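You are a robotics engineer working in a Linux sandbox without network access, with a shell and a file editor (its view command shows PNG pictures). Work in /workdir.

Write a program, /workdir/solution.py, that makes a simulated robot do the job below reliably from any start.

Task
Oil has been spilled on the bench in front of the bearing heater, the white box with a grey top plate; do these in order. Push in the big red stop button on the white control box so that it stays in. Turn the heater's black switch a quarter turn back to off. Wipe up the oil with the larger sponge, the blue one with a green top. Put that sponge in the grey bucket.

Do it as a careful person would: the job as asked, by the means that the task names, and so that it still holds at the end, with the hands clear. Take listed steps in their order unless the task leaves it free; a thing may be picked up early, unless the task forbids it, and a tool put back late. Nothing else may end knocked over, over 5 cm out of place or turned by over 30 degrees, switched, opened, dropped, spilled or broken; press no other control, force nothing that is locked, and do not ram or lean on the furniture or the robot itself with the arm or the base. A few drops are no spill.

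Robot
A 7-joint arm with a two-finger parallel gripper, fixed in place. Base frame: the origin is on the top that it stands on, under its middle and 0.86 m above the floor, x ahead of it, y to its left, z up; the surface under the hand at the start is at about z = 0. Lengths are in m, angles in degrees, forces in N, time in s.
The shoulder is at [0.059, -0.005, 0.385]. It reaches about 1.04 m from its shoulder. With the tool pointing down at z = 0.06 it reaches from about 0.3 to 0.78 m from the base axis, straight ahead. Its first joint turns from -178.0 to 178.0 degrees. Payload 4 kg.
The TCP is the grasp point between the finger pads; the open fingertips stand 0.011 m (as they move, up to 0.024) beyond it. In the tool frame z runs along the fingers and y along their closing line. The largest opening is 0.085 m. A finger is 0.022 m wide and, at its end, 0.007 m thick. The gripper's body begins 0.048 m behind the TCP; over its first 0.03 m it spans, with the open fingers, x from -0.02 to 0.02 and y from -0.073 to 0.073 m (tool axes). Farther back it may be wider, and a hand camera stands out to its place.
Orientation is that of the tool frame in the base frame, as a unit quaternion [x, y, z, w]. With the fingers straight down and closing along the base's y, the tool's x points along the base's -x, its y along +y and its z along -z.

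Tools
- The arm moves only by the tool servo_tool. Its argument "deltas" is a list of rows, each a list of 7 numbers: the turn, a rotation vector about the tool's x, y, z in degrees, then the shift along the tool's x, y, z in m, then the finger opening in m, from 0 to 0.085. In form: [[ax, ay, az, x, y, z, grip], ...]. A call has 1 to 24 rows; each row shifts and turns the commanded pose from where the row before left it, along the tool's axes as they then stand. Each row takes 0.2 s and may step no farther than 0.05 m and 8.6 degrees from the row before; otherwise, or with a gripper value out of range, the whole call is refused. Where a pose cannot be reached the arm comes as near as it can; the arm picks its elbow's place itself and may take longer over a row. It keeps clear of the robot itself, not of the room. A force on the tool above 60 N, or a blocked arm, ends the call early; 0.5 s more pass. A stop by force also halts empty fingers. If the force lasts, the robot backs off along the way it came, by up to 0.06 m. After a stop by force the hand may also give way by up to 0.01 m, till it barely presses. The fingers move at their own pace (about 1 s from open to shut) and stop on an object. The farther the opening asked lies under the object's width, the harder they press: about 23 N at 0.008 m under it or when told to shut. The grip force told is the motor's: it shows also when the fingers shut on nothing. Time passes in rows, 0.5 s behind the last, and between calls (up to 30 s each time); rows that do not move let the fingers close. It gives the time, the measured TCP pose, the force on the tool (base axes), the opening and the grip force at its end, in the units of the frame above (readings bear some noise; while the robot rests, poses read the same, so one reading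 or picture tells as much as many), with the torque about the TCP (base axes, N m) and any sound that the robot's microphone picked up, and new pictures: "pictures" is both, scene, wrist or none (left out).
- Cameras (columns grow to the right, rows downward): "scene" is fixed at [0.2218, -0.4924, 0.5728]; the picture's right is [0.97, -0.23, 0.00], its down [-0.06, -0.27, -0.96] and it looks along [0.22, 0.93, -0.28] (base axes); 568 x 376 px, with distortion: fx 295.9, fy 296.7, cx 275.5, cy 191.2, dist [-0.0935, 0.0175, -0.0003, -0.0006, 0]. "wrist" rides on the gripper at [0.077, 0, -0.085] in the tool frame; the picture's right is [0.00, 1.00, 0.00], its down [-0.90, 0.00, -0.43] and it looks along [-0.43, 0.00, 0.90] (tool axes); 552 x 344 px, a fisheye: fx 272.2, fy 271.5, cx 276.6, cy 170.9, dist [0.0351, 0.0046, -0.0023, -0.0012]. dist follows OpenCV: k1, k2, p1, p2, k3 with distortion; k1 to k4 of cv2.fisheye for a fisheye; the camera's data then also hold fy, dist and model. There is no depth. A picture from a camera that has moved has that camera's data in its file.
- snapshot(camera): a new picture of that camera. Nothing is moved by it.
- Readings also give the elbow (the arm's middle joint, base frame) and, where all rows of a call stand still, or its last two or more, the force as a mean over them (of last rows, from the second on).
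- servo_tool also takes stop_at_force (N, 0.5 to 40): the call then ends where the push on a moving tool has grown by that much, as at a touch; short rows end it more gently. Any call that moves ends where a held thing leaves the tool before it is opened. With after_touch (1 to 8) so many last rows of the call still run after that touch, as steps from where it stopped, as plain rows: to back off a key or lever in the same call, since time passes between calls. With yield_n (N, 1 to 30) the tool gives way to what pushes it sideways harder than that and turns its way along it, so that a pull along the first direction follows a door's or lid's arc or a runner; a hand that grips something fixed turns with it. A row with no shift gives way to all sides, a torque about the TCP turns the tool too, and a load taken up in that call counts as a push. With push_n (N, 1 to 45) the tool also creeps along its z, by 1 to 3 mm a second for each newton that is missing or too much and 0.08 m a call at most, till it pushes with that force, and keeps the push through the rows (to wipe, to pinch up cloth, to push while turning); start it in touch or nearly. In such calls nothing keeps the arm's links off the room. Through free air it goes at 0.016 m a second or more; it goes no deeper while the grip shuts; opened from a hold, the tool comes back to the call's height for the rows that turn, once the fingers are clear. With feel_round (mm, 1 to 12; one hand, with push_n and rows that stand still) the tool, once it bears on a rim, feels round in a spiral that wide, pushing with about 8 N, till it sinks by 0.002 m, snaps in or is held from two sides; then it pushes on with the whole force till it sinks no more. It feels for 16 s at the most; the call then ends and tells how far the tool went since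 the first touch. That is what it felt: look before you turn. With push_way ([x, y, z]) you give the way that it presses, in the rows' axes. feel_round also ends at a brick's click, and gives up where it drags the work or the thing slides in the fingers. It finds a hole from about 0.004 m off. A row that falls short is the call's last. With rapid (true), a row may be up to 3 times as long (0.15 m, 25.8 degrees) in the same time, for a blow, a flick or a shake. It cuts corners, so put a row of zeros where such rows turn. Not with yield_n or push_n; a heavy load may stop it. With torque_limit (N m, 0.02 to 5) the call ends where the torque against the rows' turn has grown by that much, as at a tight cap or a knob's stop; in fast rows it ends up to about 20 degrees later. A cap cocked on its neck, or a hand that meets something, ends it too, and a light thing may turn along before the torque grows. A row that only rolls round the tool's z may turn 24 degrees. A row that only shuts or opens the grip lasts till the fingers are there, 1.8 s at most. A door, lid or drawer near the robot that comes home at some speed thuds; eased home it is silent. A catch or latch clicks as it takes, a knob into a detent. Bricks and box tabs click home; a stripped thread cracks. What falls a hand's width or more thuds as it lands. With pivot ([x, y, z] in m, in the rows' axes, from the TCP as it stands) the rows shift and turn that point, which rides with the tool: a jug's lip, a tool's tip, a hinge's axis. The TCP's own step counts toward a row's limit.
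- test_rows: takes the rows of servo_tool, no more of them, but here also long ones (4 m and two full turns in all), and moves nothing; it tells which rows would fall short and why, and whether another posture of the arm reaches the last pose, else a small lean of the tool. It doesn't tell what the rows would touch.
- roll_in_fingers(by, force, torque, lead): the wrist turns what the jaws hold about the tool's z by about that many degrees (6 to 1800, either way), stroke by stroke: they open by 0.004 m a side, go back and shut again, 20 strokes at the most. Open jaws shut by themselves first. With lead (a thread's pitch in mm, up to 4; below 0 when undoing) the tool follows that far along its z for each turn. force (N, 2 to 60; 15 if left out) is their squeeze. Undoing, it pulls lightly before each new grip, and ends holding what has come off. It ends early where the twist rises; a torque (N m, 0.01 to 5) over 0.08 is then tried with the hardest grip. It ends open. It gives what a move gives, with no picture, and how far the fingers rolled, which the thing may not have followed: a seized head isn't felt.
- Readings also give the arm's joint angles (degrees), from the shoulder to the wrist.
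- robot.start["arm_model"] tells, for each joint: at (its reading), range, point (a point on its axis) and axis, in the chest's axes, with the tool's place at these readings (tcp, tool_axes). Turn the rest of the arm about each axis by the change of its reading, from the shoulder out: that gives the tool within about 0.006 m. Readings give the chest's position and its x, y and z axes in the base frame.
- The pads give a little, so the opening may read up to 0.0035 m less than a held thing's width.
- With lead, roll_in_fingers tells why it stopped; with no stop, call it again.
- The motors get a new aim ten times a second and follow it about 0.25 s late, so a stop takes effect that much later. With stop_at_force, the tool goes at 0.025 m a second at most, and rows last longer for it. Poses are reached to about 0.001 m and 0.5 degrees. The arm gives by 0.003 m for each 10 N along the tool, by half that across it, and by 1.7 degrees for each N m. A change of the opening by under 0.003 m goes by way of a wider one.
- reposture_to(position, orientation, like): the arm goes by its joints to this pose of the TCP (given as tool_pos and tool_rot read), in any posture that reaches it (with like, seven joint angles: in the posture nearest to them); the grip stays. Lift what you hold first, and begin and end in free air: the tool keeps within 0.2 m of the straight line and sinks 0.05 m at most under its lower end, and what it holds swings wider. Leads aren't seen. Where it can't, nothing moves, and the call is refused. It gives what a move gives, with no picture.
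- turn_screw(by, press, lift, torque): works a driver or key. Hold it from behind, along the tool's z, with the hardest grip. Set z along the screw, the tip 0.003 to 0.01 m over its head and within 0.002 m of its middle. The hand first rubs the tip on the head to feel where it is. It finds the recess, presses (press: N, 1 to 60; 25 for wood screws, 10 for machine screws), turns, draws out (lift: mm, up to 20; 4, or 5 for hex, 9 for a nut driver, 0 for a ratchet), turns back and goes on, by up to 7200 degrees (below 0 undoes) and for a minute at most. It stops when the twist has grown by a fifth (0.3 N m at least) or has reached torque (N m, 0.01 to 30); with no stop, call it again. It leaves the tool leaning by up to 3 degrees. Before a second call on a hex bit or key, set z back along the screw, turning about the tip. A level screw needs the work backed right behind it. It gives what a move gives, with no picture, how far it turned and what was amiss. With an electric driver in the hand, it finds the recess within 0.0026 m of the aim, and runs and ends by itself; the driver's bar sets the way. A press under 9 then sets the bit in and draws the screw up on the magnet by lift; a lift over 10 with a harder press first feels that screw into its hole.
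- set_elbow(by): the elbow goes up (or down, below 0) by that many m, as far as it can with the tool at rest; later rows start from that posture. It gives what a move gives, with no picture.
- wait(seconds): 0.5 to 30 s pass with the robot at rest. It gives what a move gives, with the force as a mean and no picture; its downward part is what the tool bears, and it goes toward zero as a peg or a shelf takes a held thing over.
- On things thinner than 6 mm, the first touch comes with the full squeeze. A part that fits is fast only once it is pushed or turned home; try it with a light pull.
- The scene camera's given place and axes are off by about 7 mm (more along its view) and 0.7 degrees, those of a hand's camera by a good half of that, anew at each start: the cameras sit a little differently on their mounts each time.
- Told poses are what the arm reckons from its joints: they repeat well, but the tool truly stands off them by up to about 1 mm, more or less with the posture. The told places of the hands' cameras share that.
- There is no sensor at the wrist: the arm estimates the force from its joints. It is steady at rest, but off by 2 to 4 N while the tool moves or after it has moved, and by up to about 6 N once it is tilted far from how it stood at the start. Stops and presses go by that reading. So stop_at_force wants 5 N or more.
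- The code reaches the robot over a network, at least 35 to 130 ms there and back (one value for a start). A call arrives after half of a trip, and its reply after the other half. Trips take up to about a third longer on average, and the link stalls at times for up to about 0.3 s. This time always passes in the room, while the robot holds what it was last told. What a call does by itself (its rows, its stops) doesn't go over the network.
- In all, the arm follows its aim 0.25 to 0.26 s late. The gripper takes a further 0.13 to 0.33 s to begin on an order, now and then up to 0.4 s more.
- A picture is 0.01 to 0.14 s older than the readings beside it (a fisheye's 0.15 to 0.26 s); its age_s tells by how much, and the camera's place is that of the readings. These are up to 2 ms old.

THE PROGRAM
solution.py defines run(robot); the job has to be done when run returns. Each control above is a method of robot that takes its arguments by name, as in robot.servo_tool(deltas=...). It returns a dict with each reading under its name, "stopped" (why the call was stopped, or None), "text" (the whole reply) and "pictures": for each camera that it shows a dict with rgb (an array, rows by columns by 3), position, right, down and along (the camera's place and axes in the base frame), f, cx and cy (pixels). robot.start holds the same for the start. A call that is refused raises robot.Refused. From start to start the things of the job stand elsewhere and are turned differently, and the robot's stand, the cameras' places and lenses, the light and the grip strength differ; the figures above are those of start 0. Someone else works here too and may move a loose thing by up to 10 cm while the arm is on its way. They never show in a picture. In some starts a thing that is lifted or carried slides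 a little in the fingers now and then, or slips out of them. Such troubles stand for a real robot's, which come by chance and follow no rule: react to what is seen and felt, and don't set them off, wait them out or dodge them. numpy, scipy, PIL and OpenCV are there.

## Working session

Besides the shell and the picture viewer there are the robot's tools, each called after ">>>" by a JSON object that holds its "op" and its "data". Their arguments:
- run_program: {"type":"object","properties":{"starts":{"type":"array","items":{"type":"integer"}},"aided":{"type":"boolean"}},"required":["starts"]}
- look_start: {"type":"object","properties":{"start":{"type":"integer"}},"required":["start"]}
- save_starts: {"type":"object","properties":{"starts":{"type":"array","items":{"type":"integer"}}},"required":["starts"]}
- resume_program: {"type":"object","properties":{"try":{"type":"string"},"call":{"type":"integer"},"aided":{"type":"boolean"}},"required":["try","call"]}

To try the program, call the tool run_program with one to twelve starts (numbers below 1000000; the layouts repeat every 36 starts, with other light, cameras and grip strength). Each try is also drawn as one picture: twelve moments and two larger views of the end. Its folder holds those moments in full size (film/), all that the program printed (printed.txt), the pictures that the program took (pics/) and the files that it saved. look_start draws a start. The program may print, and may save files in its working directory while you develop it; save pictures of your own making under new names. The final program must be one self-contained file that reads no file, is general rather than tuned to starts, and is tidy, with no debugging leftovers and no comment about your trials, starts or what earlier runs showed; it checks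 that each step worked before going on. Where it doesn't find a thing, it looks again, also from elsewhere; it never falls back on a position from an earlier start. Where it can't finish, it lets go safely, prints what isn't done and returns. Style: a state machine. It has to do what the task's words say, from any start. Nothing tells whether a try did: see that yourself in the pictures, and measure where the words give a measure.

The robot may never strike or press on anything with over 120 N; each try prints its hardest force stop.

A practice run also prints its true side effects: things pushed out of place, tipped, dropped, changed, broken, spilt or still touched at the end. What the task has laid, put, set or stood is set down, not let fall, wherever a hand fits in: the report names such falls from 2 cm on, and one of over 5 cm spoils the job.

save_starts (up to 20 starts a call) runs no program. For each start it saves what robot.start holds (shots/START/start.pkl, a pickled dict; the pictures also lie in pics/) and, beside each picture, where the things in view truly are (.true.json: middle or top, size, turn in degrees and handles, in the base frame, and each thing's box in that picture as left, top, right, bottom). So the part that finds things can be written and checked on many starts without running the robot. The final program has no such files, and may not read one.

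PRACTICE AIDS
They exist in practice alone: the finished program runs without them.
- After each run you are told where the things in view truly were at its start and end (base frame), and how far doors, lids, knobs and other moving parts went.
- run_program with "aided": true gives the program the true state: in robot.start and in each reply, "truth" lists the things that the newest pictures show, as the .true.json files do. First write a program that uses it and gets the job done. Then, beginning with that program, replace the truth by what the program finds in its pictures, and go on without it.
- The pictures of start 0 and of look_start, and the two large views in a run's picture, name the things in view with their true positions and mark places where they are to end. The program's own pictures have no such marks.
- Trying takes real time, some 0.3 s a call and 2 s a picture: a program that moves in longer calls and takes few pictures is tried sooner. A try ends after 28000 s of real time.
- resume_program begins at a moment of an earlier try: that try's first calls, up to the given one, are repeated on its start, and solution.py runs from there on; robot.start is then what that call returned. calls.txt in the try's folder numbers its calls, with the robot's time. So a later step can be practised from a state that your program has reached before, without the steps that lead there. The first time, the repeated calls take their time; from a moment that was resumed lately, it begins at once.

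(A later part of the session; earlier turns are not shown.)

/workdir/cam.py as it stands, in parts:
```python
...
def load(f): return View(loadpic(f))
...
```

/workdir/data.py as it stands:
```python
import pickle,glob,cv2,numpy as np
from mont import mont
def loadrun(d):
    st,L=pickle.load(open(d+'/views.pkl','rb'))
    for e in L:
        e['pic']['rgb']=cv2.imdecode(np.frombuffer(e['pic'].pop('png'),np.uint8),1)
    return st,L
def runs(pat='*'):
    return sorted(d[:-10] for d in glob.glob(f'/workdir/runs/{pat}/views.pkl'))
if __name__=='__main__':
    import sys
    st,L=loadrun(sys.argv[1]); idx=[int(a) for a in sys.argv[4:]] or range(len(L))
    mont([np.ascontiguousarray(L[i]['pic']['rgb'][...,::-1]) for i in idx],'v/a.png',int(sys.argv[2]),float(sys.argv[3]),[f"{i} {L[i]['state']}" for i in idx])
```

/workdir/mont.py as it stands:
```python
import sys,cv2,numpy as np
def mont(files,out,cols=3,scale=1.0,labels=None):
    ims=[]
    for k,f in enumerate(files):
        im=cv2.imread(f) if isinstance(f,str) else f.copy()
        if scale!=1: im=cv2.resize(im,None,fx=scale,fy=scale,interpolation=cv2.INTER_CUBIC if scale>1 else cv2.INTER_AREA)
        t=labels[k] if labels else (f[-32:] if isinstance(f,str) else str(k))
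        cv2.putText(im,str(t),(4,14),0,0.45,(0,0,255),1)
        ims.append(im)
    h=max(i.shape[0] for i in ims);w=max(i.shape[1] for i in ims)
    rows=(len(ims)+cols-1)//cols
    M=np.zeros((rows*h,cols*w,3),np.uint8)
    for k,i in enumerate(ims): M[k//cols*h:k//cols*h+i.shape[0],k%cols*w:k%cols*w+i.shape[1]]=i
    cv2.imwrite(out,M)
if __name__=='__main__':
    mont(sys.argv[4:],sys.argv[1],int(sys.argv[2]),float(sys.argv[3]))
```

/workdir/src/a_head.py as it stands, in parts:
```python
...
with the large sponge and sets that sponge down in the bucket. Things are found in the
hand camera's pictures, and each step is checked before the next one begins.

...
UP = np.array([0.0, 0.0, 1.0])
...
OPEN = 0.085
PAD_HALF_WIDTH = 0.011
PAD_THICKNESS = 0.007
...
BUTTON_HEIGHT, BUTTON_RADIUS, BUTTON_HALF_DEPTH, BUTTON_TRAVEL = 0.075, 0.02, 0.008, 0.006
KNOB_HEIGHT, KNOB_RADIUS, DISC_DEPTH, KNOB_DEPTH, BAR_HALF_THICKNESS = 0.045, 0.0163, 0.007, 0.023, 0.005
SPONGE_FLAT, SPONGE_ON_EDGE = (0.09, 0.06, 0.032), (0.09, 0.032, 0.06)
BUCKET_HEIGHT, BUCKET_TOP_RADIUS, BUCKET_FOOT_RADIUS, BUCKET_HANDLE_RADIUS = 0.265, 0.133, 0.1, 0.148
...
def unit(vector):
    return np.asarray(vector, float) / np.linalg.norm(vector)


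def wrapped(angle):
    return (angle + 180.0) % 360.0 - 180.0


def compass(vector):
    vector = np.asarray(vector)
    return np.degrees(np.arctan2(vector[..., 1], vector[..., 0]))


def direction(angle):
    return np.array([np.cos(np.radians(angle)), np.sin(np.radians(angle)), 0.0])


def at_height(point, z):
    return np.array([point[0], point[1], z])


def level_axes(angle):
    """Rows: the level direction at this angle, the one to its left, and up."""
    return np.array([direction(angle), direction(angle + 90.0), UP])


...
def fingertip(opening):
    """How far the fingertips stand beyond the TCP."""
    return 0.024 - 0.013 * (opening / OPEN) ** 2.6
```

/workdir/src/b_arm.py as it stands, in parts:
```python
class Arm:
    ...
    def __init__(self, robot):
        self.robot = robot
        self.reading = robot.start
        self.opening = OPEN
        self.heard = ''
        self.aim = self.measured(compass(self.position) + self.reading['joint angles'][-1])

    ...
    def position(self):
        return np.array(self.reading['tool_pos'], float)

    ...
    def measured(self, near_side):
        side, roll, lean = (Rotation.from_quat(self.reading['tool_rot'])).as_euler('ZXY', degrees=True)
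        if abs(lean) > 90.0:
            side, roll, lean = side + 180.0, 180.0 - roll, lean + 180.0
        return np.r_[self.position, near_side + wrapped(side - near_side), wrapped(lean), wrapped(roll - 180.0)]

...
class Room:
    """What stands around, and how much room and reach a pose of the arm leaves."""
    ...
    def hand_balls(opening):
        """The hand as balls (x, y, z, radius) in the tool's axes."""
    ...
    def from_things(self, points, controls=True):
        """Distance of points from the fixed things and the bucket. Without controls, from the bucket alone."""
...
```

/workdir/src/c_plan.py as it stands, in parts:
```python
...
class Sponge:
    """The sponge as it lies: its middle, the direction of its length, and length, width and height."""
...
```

View /workdir/v/a.png

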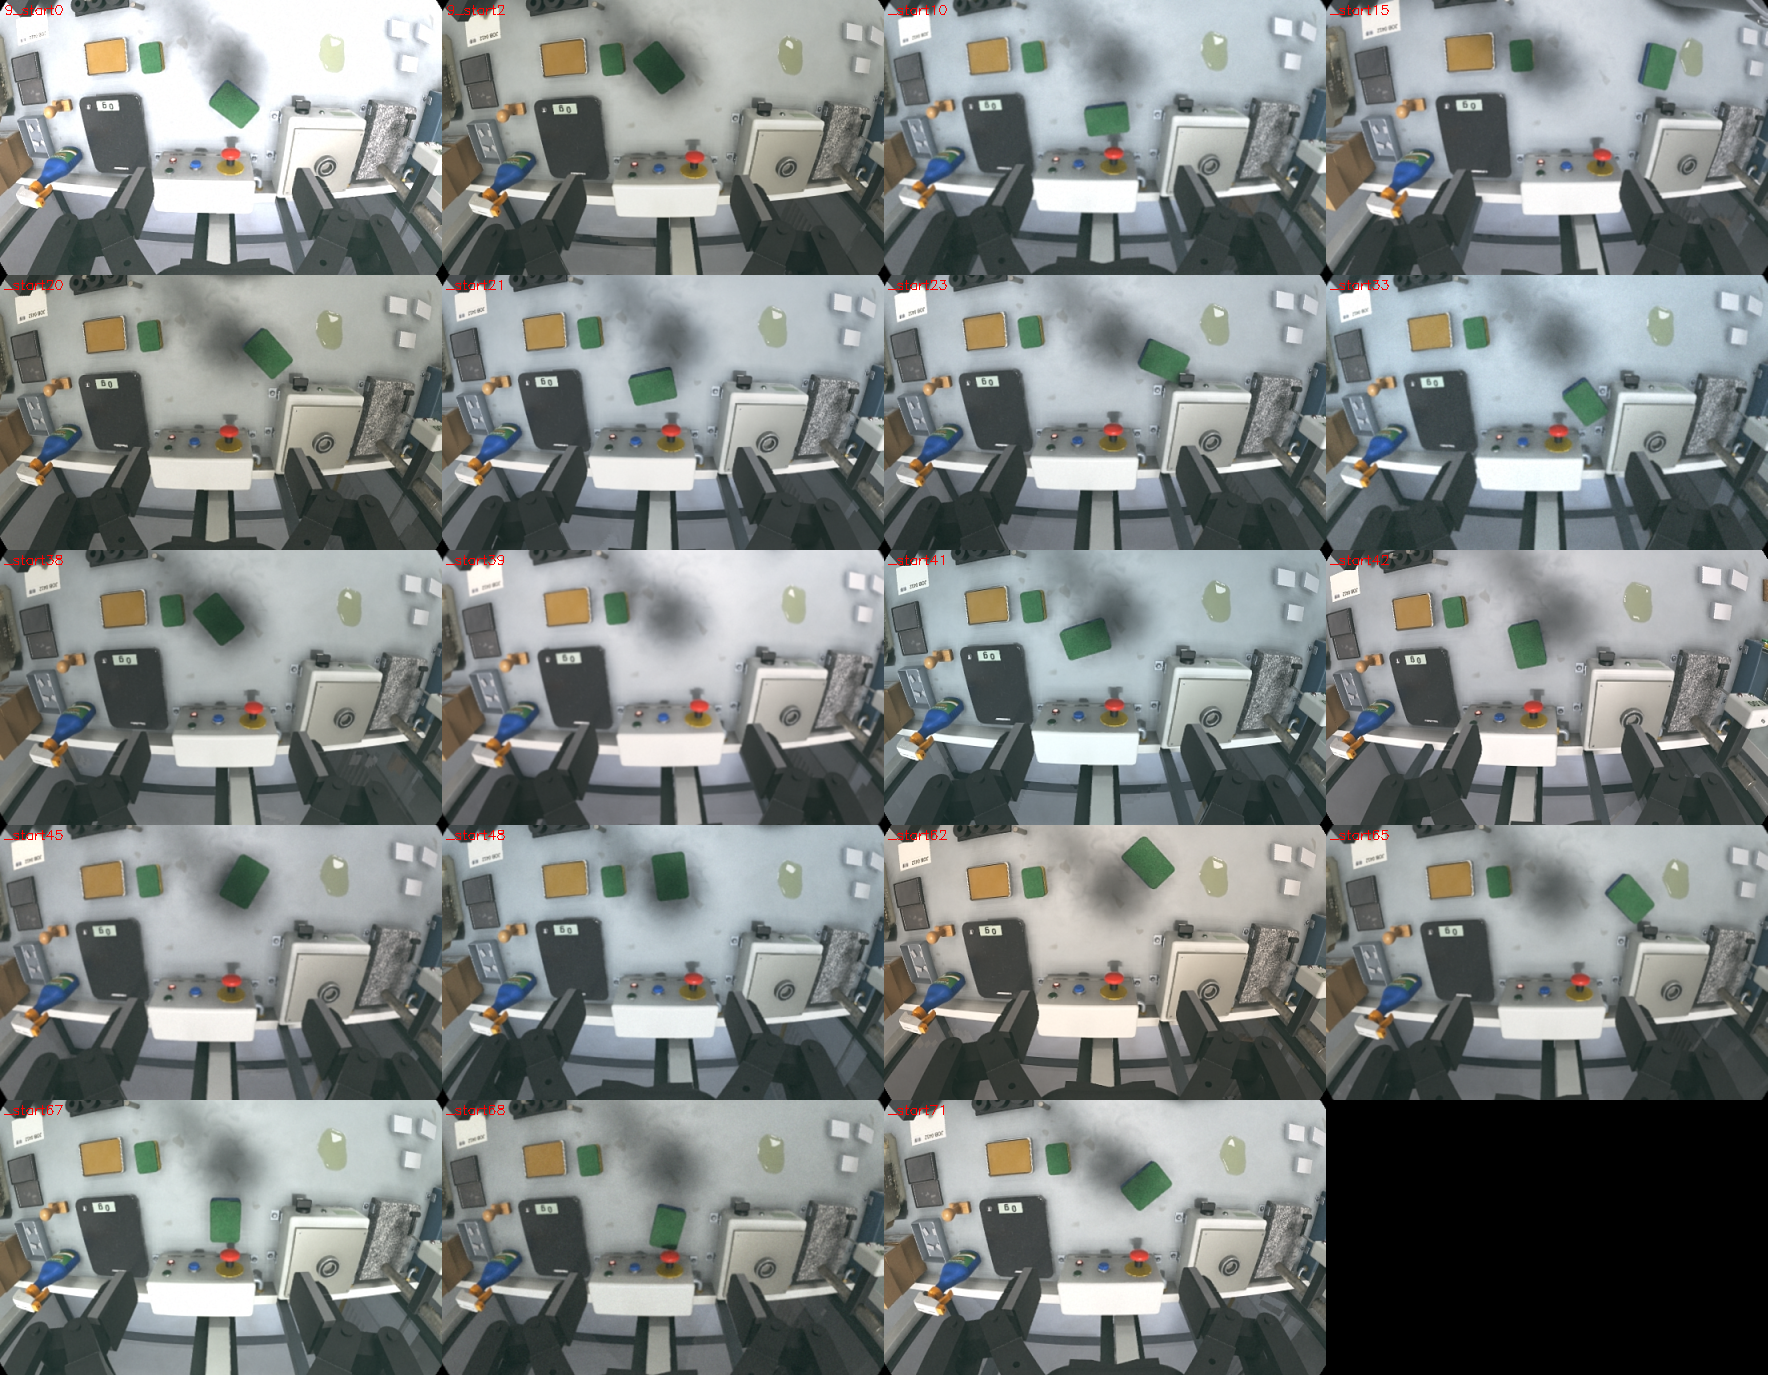

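```bash
cd /workdir && cat > src/v_see.py <<'E'
class HandCamera:
    """The hand camera's lens, its colour cast, and by how much it sits off its given place."""

    def __init__(self, start):
        picture = start['pictures']['wrist']
        self.focal = np.array([picture['f'], picture['fy']])
        self.centre = np.array([picture['cx'], picture['cy']])
        self.distortion = np.array(picture['dist'][:4], float)
        axes = np.array([picture['right'], picture['down'], picture['along']])
        self.tool_turn = axes @ Rotation.from_quat(start['tool_rot']).as_matrix()
        self.tool_place = axes @ (np.array(start['tool_pos']) - picture['position'])
        self.offset = np.zeros(3)
        self.gains = np.ones(3)
        rows, columns = np.indices(picture['rgb'].shape[:2])
        self.rays = self.unproject(np.stack([columns, rows], -1))

    def stretch(self, angle):
        return 1.0 + sum(k * angle ** (2 * power + 2) for power, k in enumerate(self.distortion))

    def project(self, points):
        aside = np.hypot(points[..., 0], points[..., 1]) + 1e-12
        angle = np.arctan2(aside, points[..., 2])
        return points[..., :2] * (angle * self.stretch(angle) / aside)[..., None] * self.focal + self.centre

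    def unproject(self, pixels):
        flat = (pixels - self.centre) / self.focal
        angle = seen = np.linalg.norm(flat, axis=-1, keepdims=True) + 1e-12
        for _ in range(6):
            angle = seen / self.stretch(angle)
        return np.concatenate([flat * np.sin(angle) / seen, np.cos(angle)], -1)

    def from_tool(self, points):
        return points @ self.tool_turn.T + self.tool_place - self.offset

    def calibrate(self, pictures):
        """Takes the colour cast from the bench, and the offset from the open fingertips' outline."""
        colours = np.concatenate([picture['rgb'][::3, ::3].reshape(-1, 3) for picture in pictures]).astype(float)
        top = colours.max(1)
        pale = colours[(top > np.median(top)) & (top < 248) & (np.ptp(colours, axis=1) < 0.25 * top)]
        self.gains = np.median(pale.mean(1, keepdims=True) / pale, axis=0)

        x, y, z = PAD_HALF_WIDTH, OPEN / 2, fingertip(OPEN)
        outer = y + PAD_THICKNESS
        corners = np.array([(x, outer, z - 0.02), (x, outer, z), (x, y, z), (-x, y, z), (-x, y, z - 0.02)])
        edges = [np.linspace(a, b, 9)[1:-1] * [1, s, 1] for s in (-1, 1) for a, b in zip(corners, corners[1:])]
        points = self.from_tool(np.array(edges)) + self.offset
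        runs = self.project(points[:, -1]) - self.project(points[:, 0])
        outward = np.repeat([1, -1], 4)[:, None] * runs[:, ::-1] * [1, -1] / np.linalg.norm(runs, axis=1, keepdims=True)
        shades = [np.log(cv2.GaussianBlur(picture['rgb'].mean(2), (0, 0), 0.7) + 10.0) for picture in pictures]

        def contrast(offsets):
            pixels = self.project(points - offsets[:, None, None])
            steps = [sample(shade, pixels + 1.5 * outward[:, None]) - sample(shade, pixels - 1.5 * outward[:, None])
                     for shade in shades]
            return np.tanh(np.array(steps) / 0.6).mean((0, 2, 3))

        self.offset = np.zeros(3)
        for step, count in ((0.0012, 9), (0.0003, 4)):
            offsets = self.offset + step * np.array(list(itertools.product(range(-count, count + 1), repeat=3)))
            self.offset = offsets[np.argmax(contrast(offsets))]

    def unhidden(self, opening):
        """The pixels that the hand does not cover."""
        balls = [ball for ball in Room.hand_balls(opening) if ball[2] > -0.06] + [(0.0, 0.0, -0.066, 0.024)]
        clear = self.rays[..., 2] > 0.46
        for *middle, radius in balls:
            middle = self.from_tool(np.array(middle))
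            clear &= self.rays @ middle < np.sqrt(middle @ middle - (radius + 0.004) ** 2)
        return clear


def sample(image, pixels):
    """The image's values at these places, 0 outside it."""
    flat = pixels.reshape(len(pixels), -1, 2).astype(np.float32)
    values = cv2.remap(image.astype(np.float32), flat, None, cv2.INTER_LINEAR)
    return values.reshape(pixels.shape[:-1] + image.shape[2:])


def blobs(mask, least):
    """The mask's connected parts of at least so many pixels, the largest first."""
    labels, _ = ndimage.label(mask)
    sizes = np.bincount(labels.ravel())
    return [labels == label for label in np.argsort(-sizes) if label and sizes[label] >= least]


def filled(mask):
    """The mask's convex hull."""
    hull = cv2.convexHull(cv2.findNonZero(mask.astype(np.uint8)))
    return cv2.fillConvexPoly(np.zeros(mask.shape, np.uint8), hull, 1) > 0


def grid(middle, first, second, half, pixel):
    """Points of a square in a plane. Rows run along the first direction, columns along the second."""
    steps = pixel * np.arange(-round(half / pixel), round(half / pixel) + 1)
    return middle + steps[:, None, None] * first + steps[None, :, None] * second


class View:
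    """A picture of the hand camera with the colour cast taken out, and where it was taken from."""

    def __init__(self, picture, camera, opening):
        self.camera = camera
        self.axes = np.array([picture['right'], picture['down'], picture['along']])
        self.place = picture['position'] + camera.offset @ self.axes
        self.clear = camera.unhidden(opening)
        raw = picture['rgb'].astype(np.float32)
        burnt = np.clip((raw.min(2, keepdims=True) - 225.0) / 25.0, 0.0, 1.0)
        self.rgb = cv2.GaussianBlur(raw * (camera.gains + burnt * (1.0 - camera.gains)), (0, 0), 0.7)
        self.shade = np.log((self.rgb.mean(2) + 10.0) / (np.percentile(self.rgb.mean(2)[self.clear], 70) + 10.0))
        r, g, b = np.moveaxis(self.rgb, 2, 0)
        self.red = (r - np.maximum(g, b) > 0.3 * r + 10.0) & (g - b < 0.35 * (r - g))
        self.yellow = (np.minimum(r, g) - b > 0.3 * g + 8.0) & (r > 0.95 * g) & (r < 1.5 * g)
        self.green = (g - r > 0.17 * g + 5.0) & (g - b > 0.08 * g + 3.0)
        self.blue = (b - r > 0.22 * b + 6.0) & (b > 0.95 * g)

    def at(self, image, points):
        """The image's values where these points show."""
        return sample(image, self.camera.project((points - self.place) @ self.axes.T))

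    def on_level(self, ray, z):
        return self.place + ray * (z - self.place[2]) / min(ray[2], -0.05)

    def middle_of(self, mask, z):
        """Where a blob lies if it is at this height, and how large it is across the line of sight."""
        point = self.on_level(self.camera.rays[mask].mean(0) @ self.axes, z)
        return point, mask.sum() * np.sum((point - self.place) ** 2) / self.camera.focal.prod()

    def match(self, evidence, point, models, half, pixel, stencil):
        """Slides each model's stencil over the evidence around a point.

        A model is a list of convex parts, each given by its corners' offsets from the point.
        Gives the best score, the index of its model and the line of sight to its place.
        """
        sight = unit(point - self.place)
        first = unit(np.cross(sight, self.axes[0]))
        second = np.cross(sight, first)
        points = grid(point, first, second, half, pixel)
        patch = self.at(evidence * self.clear, points)
        size = max(np.linalg.norm(part, axis=1).max() for model in models for part in model)
        border = int(1.15 * size / pixel) + 7
        results = []
        for index, model in enumerate(models):
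            shapes = []
            for part in model:
                rays = point + part - self.place
                flat = rays / (rays @ sight)[:, None] * np.linalg.norm(point - self.place) @ np.c_[second, first]
                hull = cv2.convexHull(np.round(48 * (flat / pixel + border) + 16).astype(np.int32))
                shape = cv2.fillConvexPoly(np.zeros((6 * border + 3,) * 2, np.float32), hull, 1.0, shift=4)
                shapes.append(cv2.resize(shape, (2 * border + 1,) * 2, interpolation=cv2.INTER_AREA))
            scores = cv2.matchTemplate(patch, stencil(shapes).astype(np.float32), cv2.TM_CCORR)
            row, column = np.unravel_index(np.argmax(scores), scores.shape)
            results.append((float(scores.max()), index, unit(points[row + border, column + border] - self.place)))
        return max(results, key=lambda result: result[0])


def rims(shape, width):
    """Weights just inside and just outside a shape's outline, each adding up to 1."""
    edge = shape - cv2.GaussianBlur(shape, (0, 0), width)
    return np.maximum(edge, 0) / np.maximum(edge, 0).sum(), np.minimum(edge, 0) / np.minimum(edge, 0).sum()


def box_corners(size):
    return np.array(list(itertools.product((-0.5, 0.5), repeat=3))) * size


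# The stop button and the switch

def stop_buttons(view):
    """Big red caps on a yellow ground: each cap's middle and that of its ground."""
    found = []
    for blob in blobs(view.red & view.clear, 25):
        cap, area = view.middle_of(filled(blob), BUTTON_HEIGHT)
        near = ndimage.distance_transform_edt(~blob) < 1.2 * np.sqrt(blob.sum())
        if 0.3 < area / (np.pi * BUTTON_RADIUS ** 2) < 1.4 and (view.yellow & near).sum() > 0.15 * blob.sum():
            found.append((cap, view.middle_of(view.yellow & near, BUTTON_HEIGHT)[0]))
    return found


def fit_button(view, guess):
    return next((cap for cap, _ in stop_buttons(view) if np.linalg.norm(cap - guess) < 0.04), None)


def edge_direction(view, point, rough):
    """The direction, nearest to a rough one, to which most straight edges around a point run square."""
    points = grid(point, direction(0.0), direction(90.0), 0.22, 0.002)
    shade = view.at(view.shade, points)
    x, y = (ndimage.gaussian_filter(shade, 1.5, order) for order in ((1, 0), (0, 1)))
    weights = np.minimum(np.hypot(x, y), 0.1) ** 2 * ndimage.binary_erosion(view.at(view.clear, points) > 0.99, iterations=5)
    votes, _ = np.histogram(np.degrees(np.arctan2(y, x)) % 90.0, 360, (0.0, 90.0), weights=weights)
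    angle = 0.25 * (np.argmax(ndimage.gaussian_filter1d(votes, 8.0, mode='wrap')) + 0.5)
    return rough + wrapped(4.0 * (angle - rough)) / 4.0


def knob_places(view, button, inward):
    """Small black spots near the button that have the heater's top behind them, the likeliest first."""
    axes, pixel = level_axes(inward), 0.002
    points = grid(at_height(button, KNOB_HEIGHT), axes[0], axes[1], 0.36, pixel)
    shade, clear = view.at(view.shade, points), view.at(view.clear, points) > 0.99
    r, g, b = np.moveaxis(view.at(view.rgb, points) + 1.0, 2, 0)
    black = ((shade < -0.65) & (view.at(view.green | view.blue, points) < 0.5) | ~clear).astype(float)
    plate = ((shade > -0.5) & (r > 1.03 * b) & (r < 1.35 * b) & (r < 1.15 * g) & (r > 0.97 * g) & clear).astype(float)
    spot = ndimage.uniform_filter(black, (9, 13)) - 1.5 * ndimage.uniform_filter(black, (25, 33))
    behind = ndimage.shift(ndimage.uniform_filter(plate, (40, 30)), (-42, 0), order=0)
    scores = np.maximum(spot, 0.0) * behind
    peaks = (scores == ndimage.maximum_filter(scores, 25)) & (scores > 0.12)
    return [point + 0.5 * KNOB_DEPTH * axes[0] for point in points[peaks][np.argsort(-scores[peaks])]]


def find_controls(views):
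    """The inward direction of the controls' axes, the button's cap and the knob's pivot."""
    sightings = [(view, *button) for view in views for button in stop_buttons(view)]
    for view, cap, ground in sorted(sightings, key=lambda sighting: np.linalg.norm(sighting[1] - sighting[0].place)):
        inward = edge_direction(view, cap, float(compass(ground - cap)))
        for knob in knob_places(view, cap, inward):
            return inward, cap, knob
    return None


def pointer_direction(turn, axes):
    """Where the knob points when it is turned clockwise from upright."""
    return np.cos(np.radians(turn)) * axes[2] - np.sin(np.radians(turn)) * axes[1]


def sight_knob(view, guess, inward):
    """The line of sight to the knob's pivot and the knob's turn, from its outline and its white mark."""
    axes = level_axes(inward)

    def model(turn):
        own = np.array([-axes[0], pointer_direction(turn, axes), pointer_direction(turn + 90.0, axes)])
        disc = [(depth, *(KNOB_RADIUS * direction(angle))[:2]) for depth in (0.0, DISC_DEPTH) for angle in range(0, 360, 15)]
        bar = box_corners((KNOB_DEPTH, 2 * KNOB_RADIUS, 2 * BAR_HALF_THICKNESS)) + (KNOB_DEPTH / 2, 0.0, 0.0)
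        mark = box_corners((0.0, 0.0125, 0.002)) + (KNOB_DEPTH, 0.0095, 0.0)
        return [np.array(part) @ own for part in (disc, bar, mark)]

    def stencil(shapes):
        inside, outside = rims(np.maximum(shapes[0], shapes[1]), 2.5)
        on_mark, beside_mark = rims(shapes[2], 2.5)
        return outside - inside + 0.5 * (on_mark - beside_mark)

    turns = np.arange(-20.0, 111.0, 10.0)
    for half in (0.065, 0.048):
        score, index, ray = view.match(view.shade, guess, [model(turn) for turn in turns], half, 0.0005, stencil)
        turn, turns = turns[index], turns[index] + np.arange(-9.0, 9.1)
        guess = view.on_level(ray, guess[2])
    return (ray, turn) if score > 0.3 else None


def fit_knob(views, guess, inward):
    """The knob's pivot, where the lines of sight meet, and its turn."""
    sights = [sight_knob(view, guess, inward) for view in views]
    if None in sights:
        return None
    across = [np.eye(3) - np.outer(ray, ray) for ray, _ in sights]
    rows = np.vstack([*across, UP])
    wanted = np.concatenate([*(matrix @ view.place for matrix, view in zip(across, views)), [KNOB_HEIGHT]])
    pivot = np.linalg.lstsq(rows, wanted, rcond=None)[0]
    return (pivot, sights[-1][1]) if np.abs(rows @ pivot - wanted).max() < 0.004 else None


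def read_pointer(view, pivot, inward):
    sight = sight_knob(view, pivot, inward)
    return sight and sight[1]


# The bucket, the sponge and the oil

def find_bucket(views):
    """The middle of the bucket's foot, from the ring of its rim."""
    pixel, best, best_score = 0.003, None, 0.2
    offsets = grid(np.zeros(3), direction(0.0), direction(90.0), BUCKET_HANDLE_RADIUS, pixel)
    ring = np.abs(np.linalg.norm(offsets, axis=2) - BUCKET_TOP_RADIUS) < 0.008
    doubled = np.radians(2 * compass(offsets))
    for view in views:
        points = grid(at_height(view.place, BUCKET_HEIGHT), direction(0.0), direction(90.0), 0.5, pixel)
        clear = ndimage.binary_erosion(view.at(view.clear, points) > 0.99, iterations=3)
        x, y = (ndimage.gaussian_filter(view.at(view.shade, points), 0.8, order) for order in ((1, 0), (0, 1)))
        weight = clear / (x * x + y * y + 0.02 ** 2)
        scores = sum(cv2.filter2D(field * weight, -1, ring * wave(doubled) / ring.sum(), borderType=cv2.BORDER_CONSTANT)
                     for field, wave in ((x * x - y * y, np.cos), (2 * x * y, np.sin)))
        if scores.max() > best_score:
            peak = blobs(scores > 0.85 * scores.max(), 1)[0]
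            best, best_score = at_height(np.average(points[peak], 0, scores[peak] - 0.85 * scores.max()), 0.0), scores.max()
    return best


def fit_sponge(view, blob, size):
    """How well the sponge, lying with this length, width and height, explains a blob, and where it lies then."""
    def stencil(shapes):
        inside, outside = rims(shapes[0], 2.5)
        return 0.35 * shapes[0] / shapes[0].sum() + 0.15 * inside - 0.5 * outside

    corners = np.vstack([box_corners(np.subtract(size, cut)) for cut in ((0.008, 0, 0), (0, 0.008, 0))])
    evidence = np.where(view.green | view.blue, 1.0, -1.0)
    middle, angles = view.middle_of(blob, size[2] / 2)[0], np.arange(0.0, 180.0, 10.0)
    for half, pixel in ((0.115, 0.002), (0.085, 0.001)):
        score, index, ray = view.match(evidence, middle, [[corners @ level_axes(a)] for a in angles], half, pixel, stencil)
        middle, angle, angles = view.on_level(ray, size[2] / 2), angles[index], angles[index] + np.arange(-7.5, 7.6, 1.5)
    return score, Sponge(middle, angle, size)


def find_sponge(views):
    """The large sponge: green and blue, and filling an outline of its size."""
    best, best_score = None, 0.6
    for view in views:
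        for blob in blobs(ndimage.binary_opening((view.green | view.blue) & view.clear, iterations=2), 150):
            middle, area = view.middle_of(blob, 0.02)
            if not 0.0028 < area < 0.014 or np.linalg.norm(middle) > 1.0:
                continue
            for size, doubt in ((SPONGE_FLAT, 0.0), (SPONGE_ON_EDGE, 0.08)):
                score, sponge = fit_sponge(view, blob, size)
                if score - doubt > best_score:
                    best, best_score = sponge, score - doubt
    return best


def held_shape(view):
    """The sponge's pixels between and before the fingers."""
    rays = view.camera.rays
    return ((view.green | view.blue) & (np.abs(rays[..., 0]) < 0.42) & (rays[..., 1] < 0.3))


def bench_front(room, pixel):
    """Points on the bench before the controls."""
    axes = level_axes(room.inward)
    points = grid(at_height(room.knob, 0.0), axes[0], axes[1], 0.32, pixel)
    return points[:len(points) // 2]


def find_oil(views, room, least):
    """Points all over the yellowish patches before the heater that cover at least this area."""
    pixel = 0.002
    points = bench_front(room, pixel)
    aside = (points - room.knob) @ level_axes(room.inward)[1]
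    open_bench = (room.from_things(points) > 0.012) & (aside > -0.1) & (aside < 0.26)
    oil = np.zeros(points.shape[:2], bool)
    for view in views:
        solid = ndimage.binary_dilation(ndimage.binary_opening(view.green | view.blue), iterations=3)
        usable = open_bench & (view.at(view.clear & ~solid, points) > 0.99)
        r, g, b = np.moveaxis(view.at(view.rgb, points) + 1.0, 2, 0)
        if usable.any():
            tint = 1.0 - b / g
            oily = (tint > np.median(tint[usable]) + 0.08) & (tint < 0.5) & (r > 0.85 * g) & (r < 1.07 * g) & (g > 45.0)
            for blob in blobs(ndimage.binary_opening(oily & usable), least / pixel ** 2):
                oil |= filled(blob)
    return points[oil] if oil.any() else None


def find_free_spot(views, room, oil):
    """A spot on the bare bench, clear of the oil and of the switch, with room around it for the hand."""
    pixel = 0.004
    points = bench_front(room, pixel)
    bare = np.zeros(points.shape[:2], bool)
    for view in views:
        edge = ndimage.gaussian_gradient_magnitude(view.shade, 1.0) > 0.05
        coloured = np.ptp(view.rgb, axis=2) > 0.15 * view.rgb.max(2) + 8.0
        sponge = np.zeros_like(edge)
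        for blob in blobs(view.green | view.blue, 150):
            if view.middle_of(blob, 0.02)[1] > 0.0042:
                sponge |= ndimage.binary_dilation(blob, iterations=5)
        bare |= view.at(view.clear & (sponge | ~(edge | coloured | (view.shade < -1.0))), points) > 0.9
    clearance = pixel * ndimage.distance_transform_edt(np.pad(bare, 1))[1:-1, 1:-1]
    keep_off = [room.knob - 0.045 * direction(room.inward), *([] if oil is None else oil[::10])]
    for point, radius in zip(keep_off, itertools.chain([0.045], itertools.repeat(0.0))):
        clearance = np.minimum(clearance, np.linalg.norm(points[..., :2] - point[:2], axis=2) - radius)
    room_above = np.min([room.from_things(points + z * UP) for z in (0.05, 0.24)], axis=0)
    scores = np.minimum(clearance, 0.075) + 0.5 * np.minimum(room_above, 0.12) - 0.03 * np.linalg.norm(points - room.knob, axis=2)
    return points[np.unravel_index(np.argmax(scores), scores.shape)]


E
cat > tv.py <<'E'
import sys,time,json
src=''.join(open(f'/workdir/src/{n}.py').read() for n in ('a_head','b_arm','v_see','c_plan','d_job'))
exec(compile(src,'all','exec'))
from data import *
def startof(d,st):
    st=dict(st); p=json.load(open(d+'/pics/000_wrist.json')); p['rgb']=cv2.imread(d+'/pics/000_wrist.png')[...,::-1].copy(); st['pictures']={'wrist':p}; return st
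def prep(d):
    st,L=loadrun(d); st=startof(d,st); cam=HandCamera(st)
    cam.calibrate([st['pictures']['wrist']]+[e['pic'] for e in L if e['state']=='survey'])
    for e in L: e['view']=View(e['pic'],cam,e['opening'])
    return st,L,cam
def bgr(v): return np.ascontiguousarray(np.clip(v.rgb,0,255).astype(np.uint8)[...,::-1])
AX=level_axes(-45)
E
cat > t10.py <<'E'
from tv import *
ims=[]
for d in runs():
    t0=time.time(); st,L,cam=prep(d); off=cam.offset.copy()
    cam.calibrate([e['pic'] for e in L if e['opening']==OPEN]); off2=cam.offset.copy(); cam.offset=off
    print(d[-10:],np.round(off*1000,1),np.round((off2-off)*1000,1),np.round(cam.gains,2),'%.1f'%(time.time()-t0))
    x,y,z=PAD_HALF_WIDTH,OPEN/2,fingertip(OPEN); o=y+PAD_THICKNESS
    c=np.array([(x,o,z-.02),(x,o,z),(x,y,z),(-x,y,z),(-x,y,z-.02)])
    im=cv2.resize(bgr(L[2]['view']),None,fx=2,fy=2)
    for s in(-1,1): cv2.polylines(im,[np.round((cam.project(cam.from_tool(c*[1,s,1]))+.5)*2-.5).astype(np.int32)],False,(0,255,0))
    ims.append(np.hstack([im[380:620,230:430],im[380:620,680:880]]))
mont(ims,'v/a.png',4)
ims=[]
for e in L:
    v=e['view']; im=bgr(v); im[~v.clear]=im[~v.clear]//2+[0,0,80]; im[v.green]=(0,255,0); im[v.blue]=(255,0,0); im[v.red]=(0,0,255); im[v.yellow]=(0,255,255); ims.append(im)
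mont(ims,'v/b.png',4,0.8)
E
python3 t10.py
```

```text
009_start0 [-1.2  2.1 -6. ] [ 0.  -0.3  0.3] [1.01 1.   0.98] 1.8
009_start2 [ 2.7 -4.8 -5.4] [0. 0. 0.] [1.   0.98 1.01] 1.6
10_start10 [ -0.6   0.6 -10.2] [2.1 0.9 5.7] [1.06 0.99 0.96] 1.8
10_start15 [ 2.7  0.3 -4.8] [-2.1  1.2  5.4] [1.04 1.   0.96] 1.8
10_start20 [ 2.1 -0.6 -9. ] [ 0.  -2.7 -0.9] [1.   0.98 1.02] 1.9
10_start21 [2.4 0.3 1.2] [-1.2 -0.6 -4.2] [1.04 0.99 0.97] 1.4
10_start23 [ 0.3 -1.5 -0.9] [2.1 1.2 5.7] [1.05 0.99 0.96] 1.9
10_start33 [-2.4 -0.3  5.1] [ 0.   0.3 -0.3] [1.09 0.99 0.94] 1.5
11_start38 [ 0.  -8.4 -9.9] [ 0.   0.  -0.3] [1.03 0.99 0.99] 1.7
12_start39 [-4.8 -2.4  0. ] [0. 0. 0.] [1.02 1.   0.98] 1.4
12_start41 [-1.2  2.4  3.9] [ 0.  -0.3  0. ] [1.07 0.98 0.95] 1.3
12_start42 [-1.2 -2.7 -8.4] [0. 0. 0.] [1.01 1.   0.98] 1.3
12_start45 [-3.   3.3 10.2] [-0.3 -3.  -1.2] [1.02 1.   0.98] 1.4
12_start48 [ 6.9  6.6 -3.6] [ 0.   0.  -0.3] [1.06 0.99 0.96] 1.4
12_start62 [-1.5  5.7 -3.9] [ 0.  -2.1 -1.2] [0.97 0.99 1.03] 1.3
12_start65 [ 3.3 -1.5 -1.5] [ 0.   0.  -0.3] [1.03 0.99 0.99] 2.0
12_start67 [2.1 0.6 3. ] [1.5 0.6 4.2] [1.03 0.98 0.99] 1.4
12_start68 [ 1.8 -2.7 -8.7] [1.8 3.9 6.9] [1.02 0.98 1.  ] 1.3
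12_start71 [-2.1  4.8 -3.9] [-0.3 -2.4 -1.2] [1.01 0.99 0.99] 1.5
```

View /workdir/v/a.png

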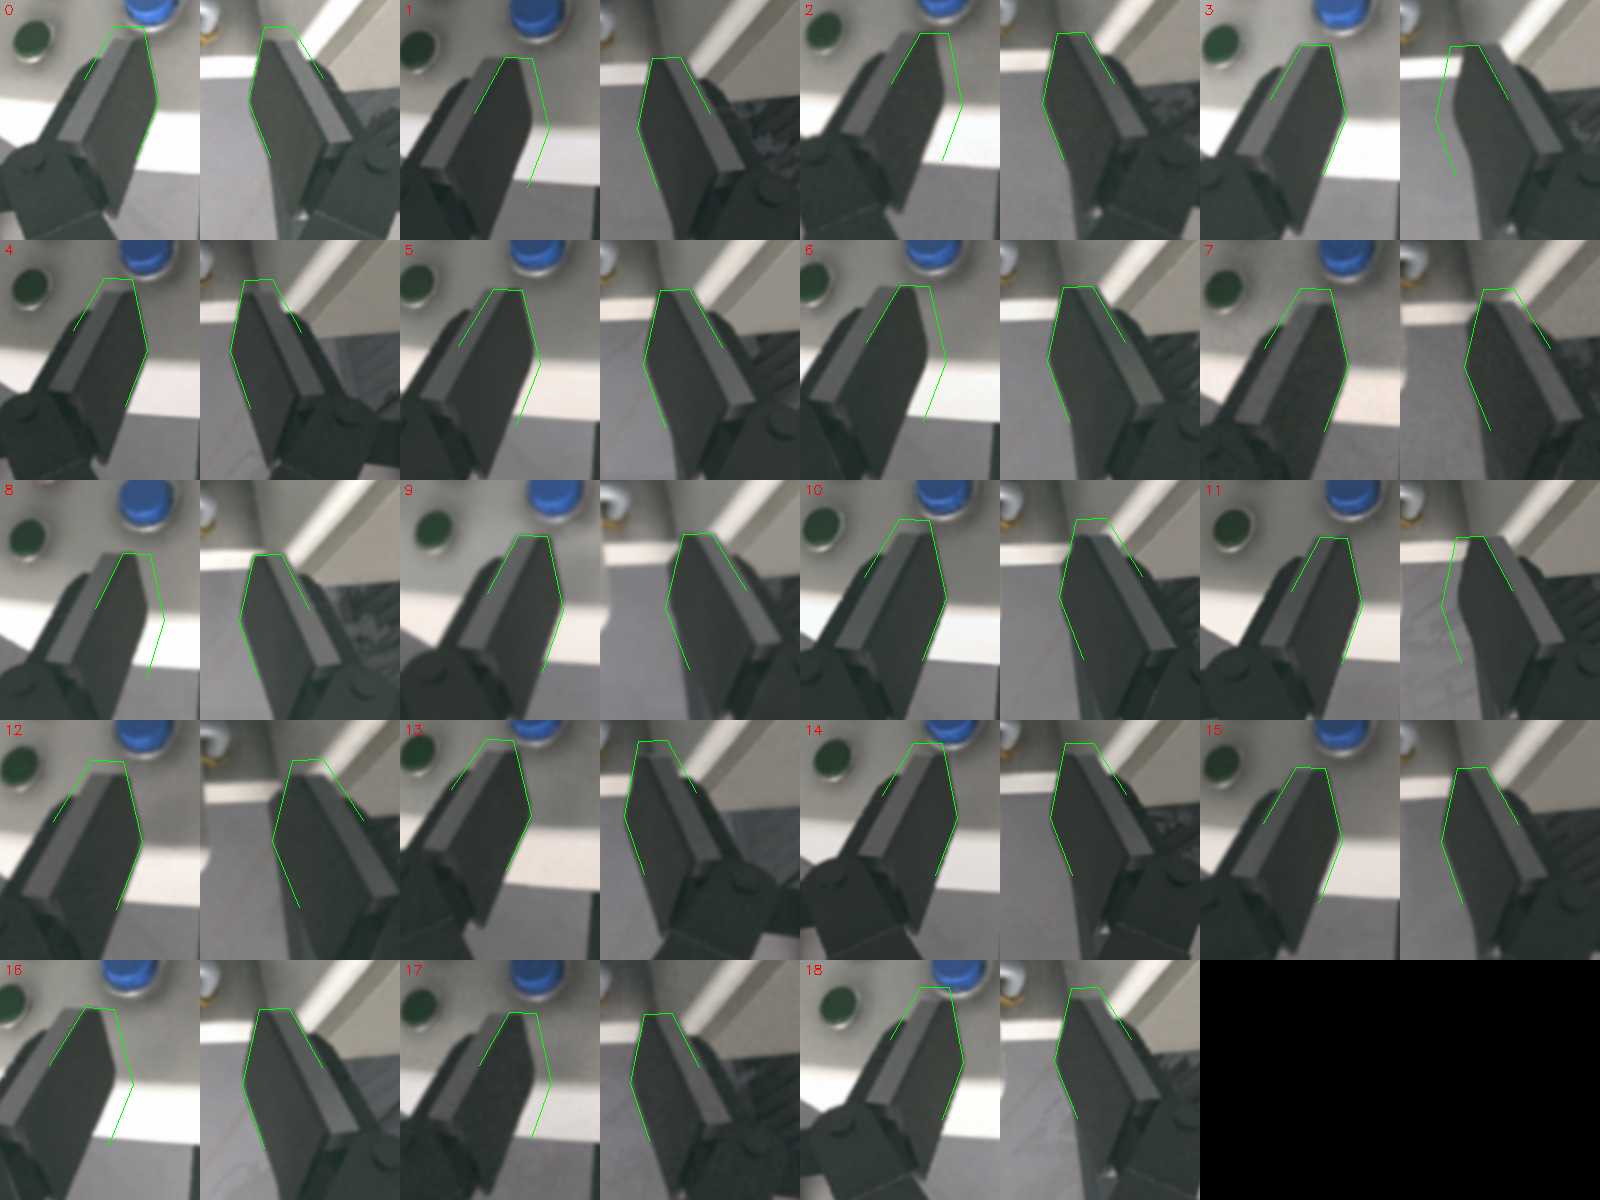

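View /workdir/v/b.png

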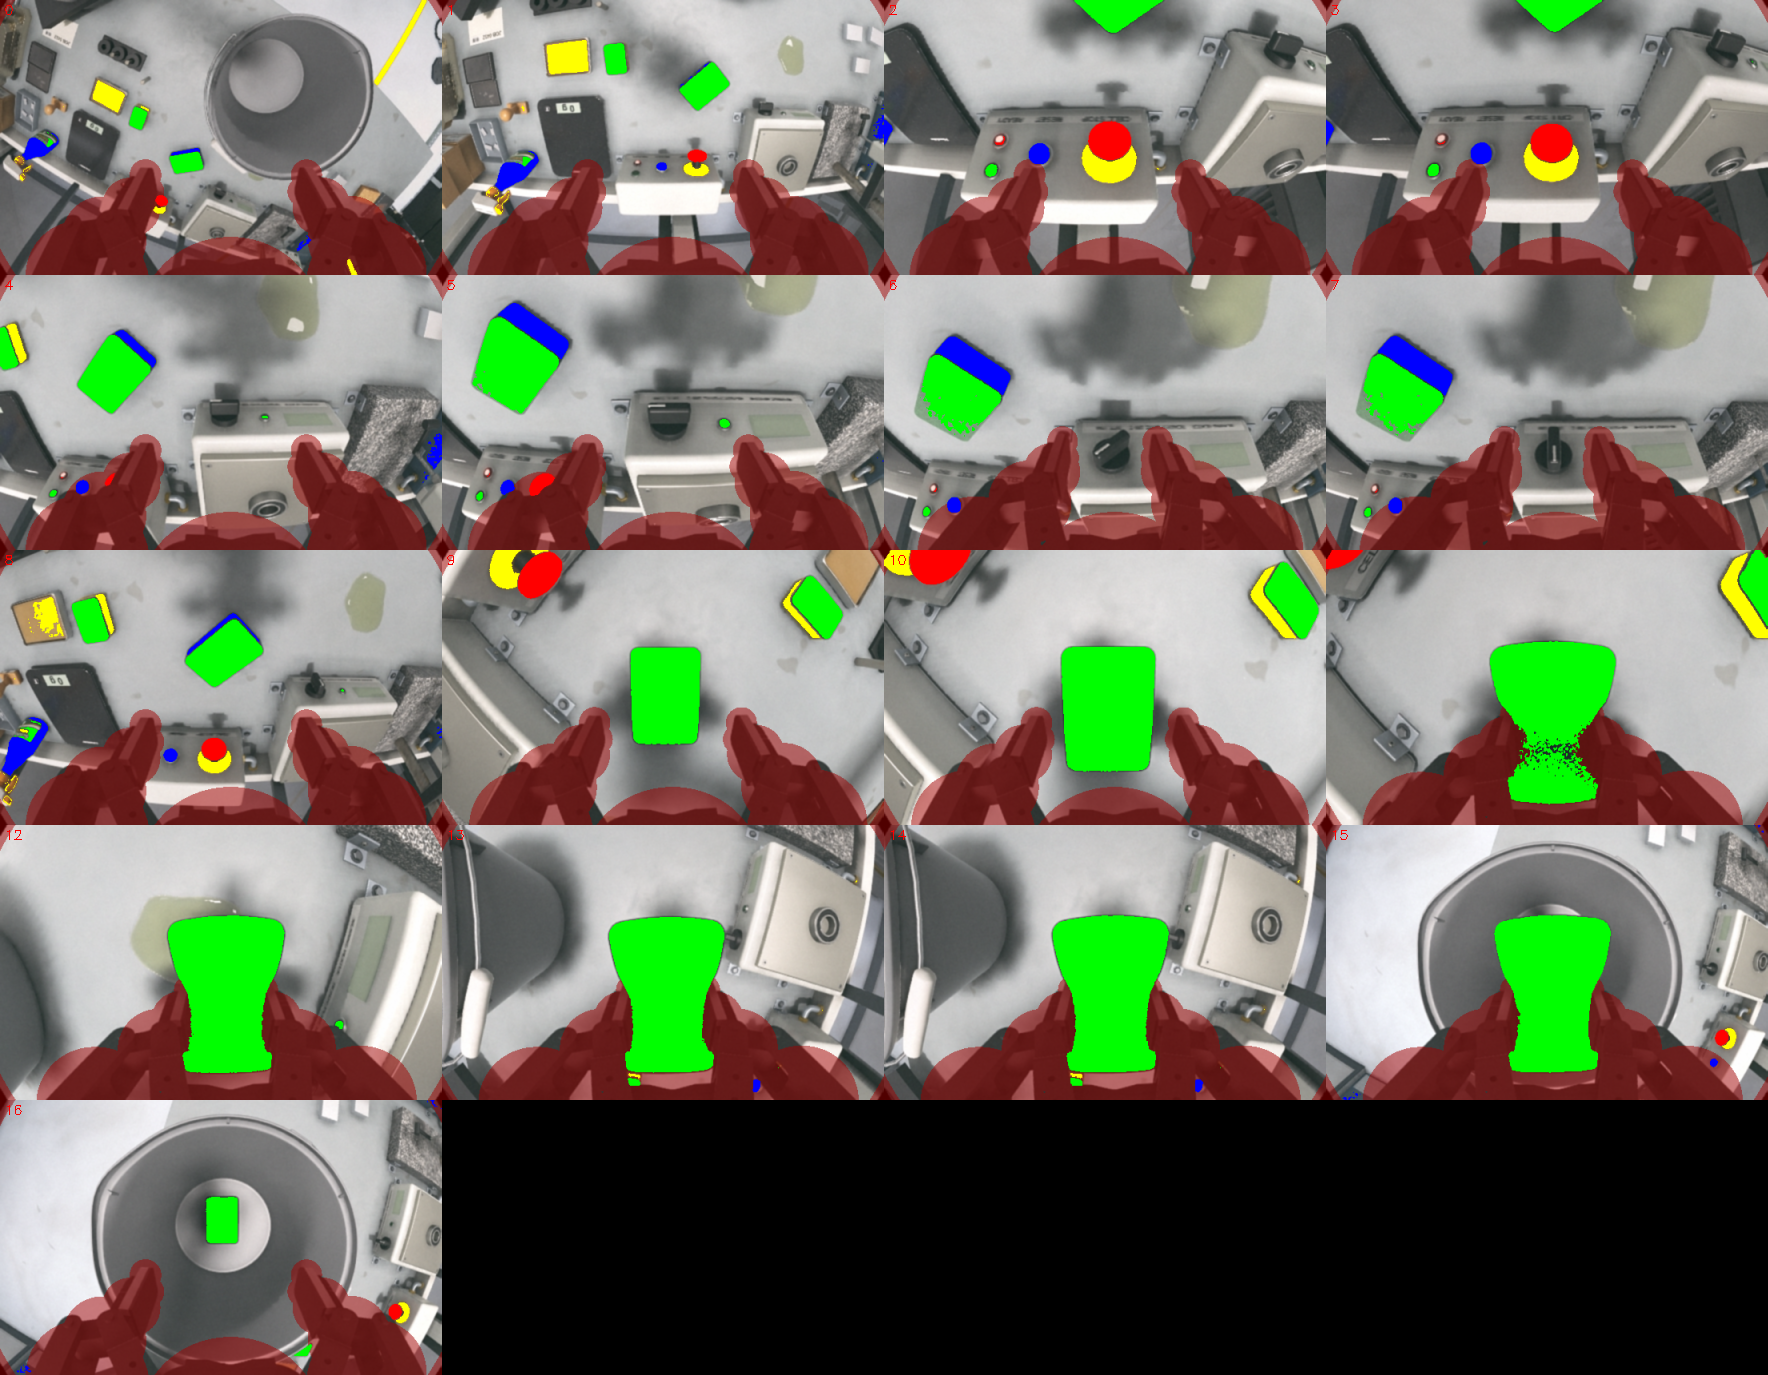

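```bash
cd /workdir && python3 - <<'E'
s=open('src/v_see.py').read()
s=s.replace("""        outer = y + PAD_THICKNESS
        corners = np.array([(x, outer, z - 0.02), (x, outer, z), (x, y, z), (-x, y, z), (-x, y, z - 0.02)])
""","""        corners = np.array([(x, y + PAD_THICKNESS, z), (x, y, z), (-x, y, z), (-x, y, z - 0.025)])
""").replace("np.repeat([1, -1], 4)","np.repeat([1, -1], 3)")
s=s.replace("((0.0012, 9), (0.0003, 4))","((0.001, 10), (0.0003, 4))")
open('src/v_see.py','w').write(s)
E
cat > t10.py <<'E'
from tv import *
ims=[];O=[]
for d in runs():
    t0=time.time(); st,L,cam=prep(d); off=cam.offset.copy(); O.append(off)
    cam.calibrate([e['pic'] for e in L if e['opening']==OPEN]); off2=cam.offset.copy(); cam.offset=off
    T=L[1]['truth']; k=np.array(T['heater switch']['pivot']); V=[e['view'] for e in L if e['state']=='find_switch'][:2]
    t0=time.time(); f=fit_knob(V,k+[0.004,0.004,0],-45)
    print(d[-10:],np.round(off*1000,1),np.round((off2-off)*1000,1),'knob',f and (np.round((f[0]-k)@AX.T*1000,1),f[1]),'%.1f'%(time.time()-t0))
    x,y,z=PAD_HALF_WIDTH,OPEN/2,fingertip(OPEN); o=y+PAD_THICKNESS
    c=np.array([(x,o,z),(x,y,z),(-x,y,z),(-x,y,z-.025)])
    im=cv2.resize(bgr(L[2]['view']),None,fx=2,fy=2)
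    for s in(-1,1): cv2.polylines(im,[np.round((cam.project(cam.from_tool(c*[1,s,1]))+.5)*2-.5).astype(np.int32)],False,(0,255,0))
    ims.append(np.hstack([im[380:600,270:430],im[380:600,680:840]]))
print(np.mean(O,0),np.std(O,0))
mont(ims,'v/a.png',5)
E
python3 t10.py
```

```text
009_start0 [-1.3 -0.3 -5.7] [ 0.   0.  -0.3] knob (array([-5.1,  0.4, -0.1]), np.float64(94.0)) 0.3
009_start2 [ 4.3 -3.4  0.2] [0.1 0.1 0.5] knob (array([-5.,  1.,  0.]), np.float64(93.0)) 0.3
10_start10 [ 1.7  1.7 -3.3] [ 0.   0.  -0.3] knob None 0.3
10_start15 [0.4 1.9 1.2] [ 0.3 -0.2  0.1] knob None 0.3
10_start20 [ 2.  -3.3 -9.3] [0. 0. 0.] knob (array([-4.6,  0.2, -0.1]), np.float64(90.0)) 0.3
10_start21 [3.  1.3 3.3] [ 0.  -0.3 -0.6] knob (array([-3.8, -1.3, -0. ]), np.float64(91.0)) 0.3
10_start23 [ 2.3 -0.3  5.3] [0.  0.  0.1] knob (array([-5.4, -0.2,  0.1]), np.float64(95.0)) 0.3
10_start33 [-2.4 -2.7  4.9] [ 0.1 -0.3  0.1] knob (array([-5.6, -0.3, -0.1]), np.float64(92.0)) 0.3
11_start38 [ 2.  -6.7 -3.1] [ 0.   0.  -0.6] knob (array([-3.2, -0.6, -0. ]), np.float64(91.0)) 0.3
12_start39 [-5. -2.  1.] [ 0.   0.  -0.3] knob None 0.3
12_start41 [-1.4 -0.7  3.9] [0.1 0.4 0.1] knob (array([-5.3, -1.1,  0.1]), np.float64(95.0)) 0.3
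12_start42 [-3. -1. -2.] [0. 0. 0.] knob (array([-3.6, -1.8,  0.1]), np.float64(94.0)) 0.3
12_start45 [-3.   2.7  9.7] [ 0.  -2.   0.3] knob None 0.3
12_start48 [ 7.   4.7 -3.7] [ 0.  -0.4  0. ] knob None 0.3
12_start62 [-1.7  3.8 -5. ] [ 0.1 -0.2  0.2] knob (array([-3.5, -2.3,  0.1]), np.float64(93.0)) 0.3
12_start65 [ 3.3 -1.3 -0.6] [ 0.   0.  -0.4] knob (array([-4.8,  0.5,  0.1]), np.float64(97.0)) 0.3
12_start67 [4.  1.7 8.7] [0. 0. 0.] knob (array([-4.1, -0.2,  0.1]), np.float64(95.0)) 0.3
12_start68 [ 3.7 -1.3 -2. ] [0. 0. 0.] knob (array([-4.4, -1.5, -0.1]), np.float64(90.0)) 0.3
12_start71 [-2.3  2.6 -4.4] [ 0.  -0.3  0. ] knob (array([-1.5, -0.1,  0.2]), np.float64(95.0)) 0.3
[ 7.15789474e-04 -1.36842105e-04 -4.73684211e-05] [0.00311419 0.00276238 0.00490063]
```

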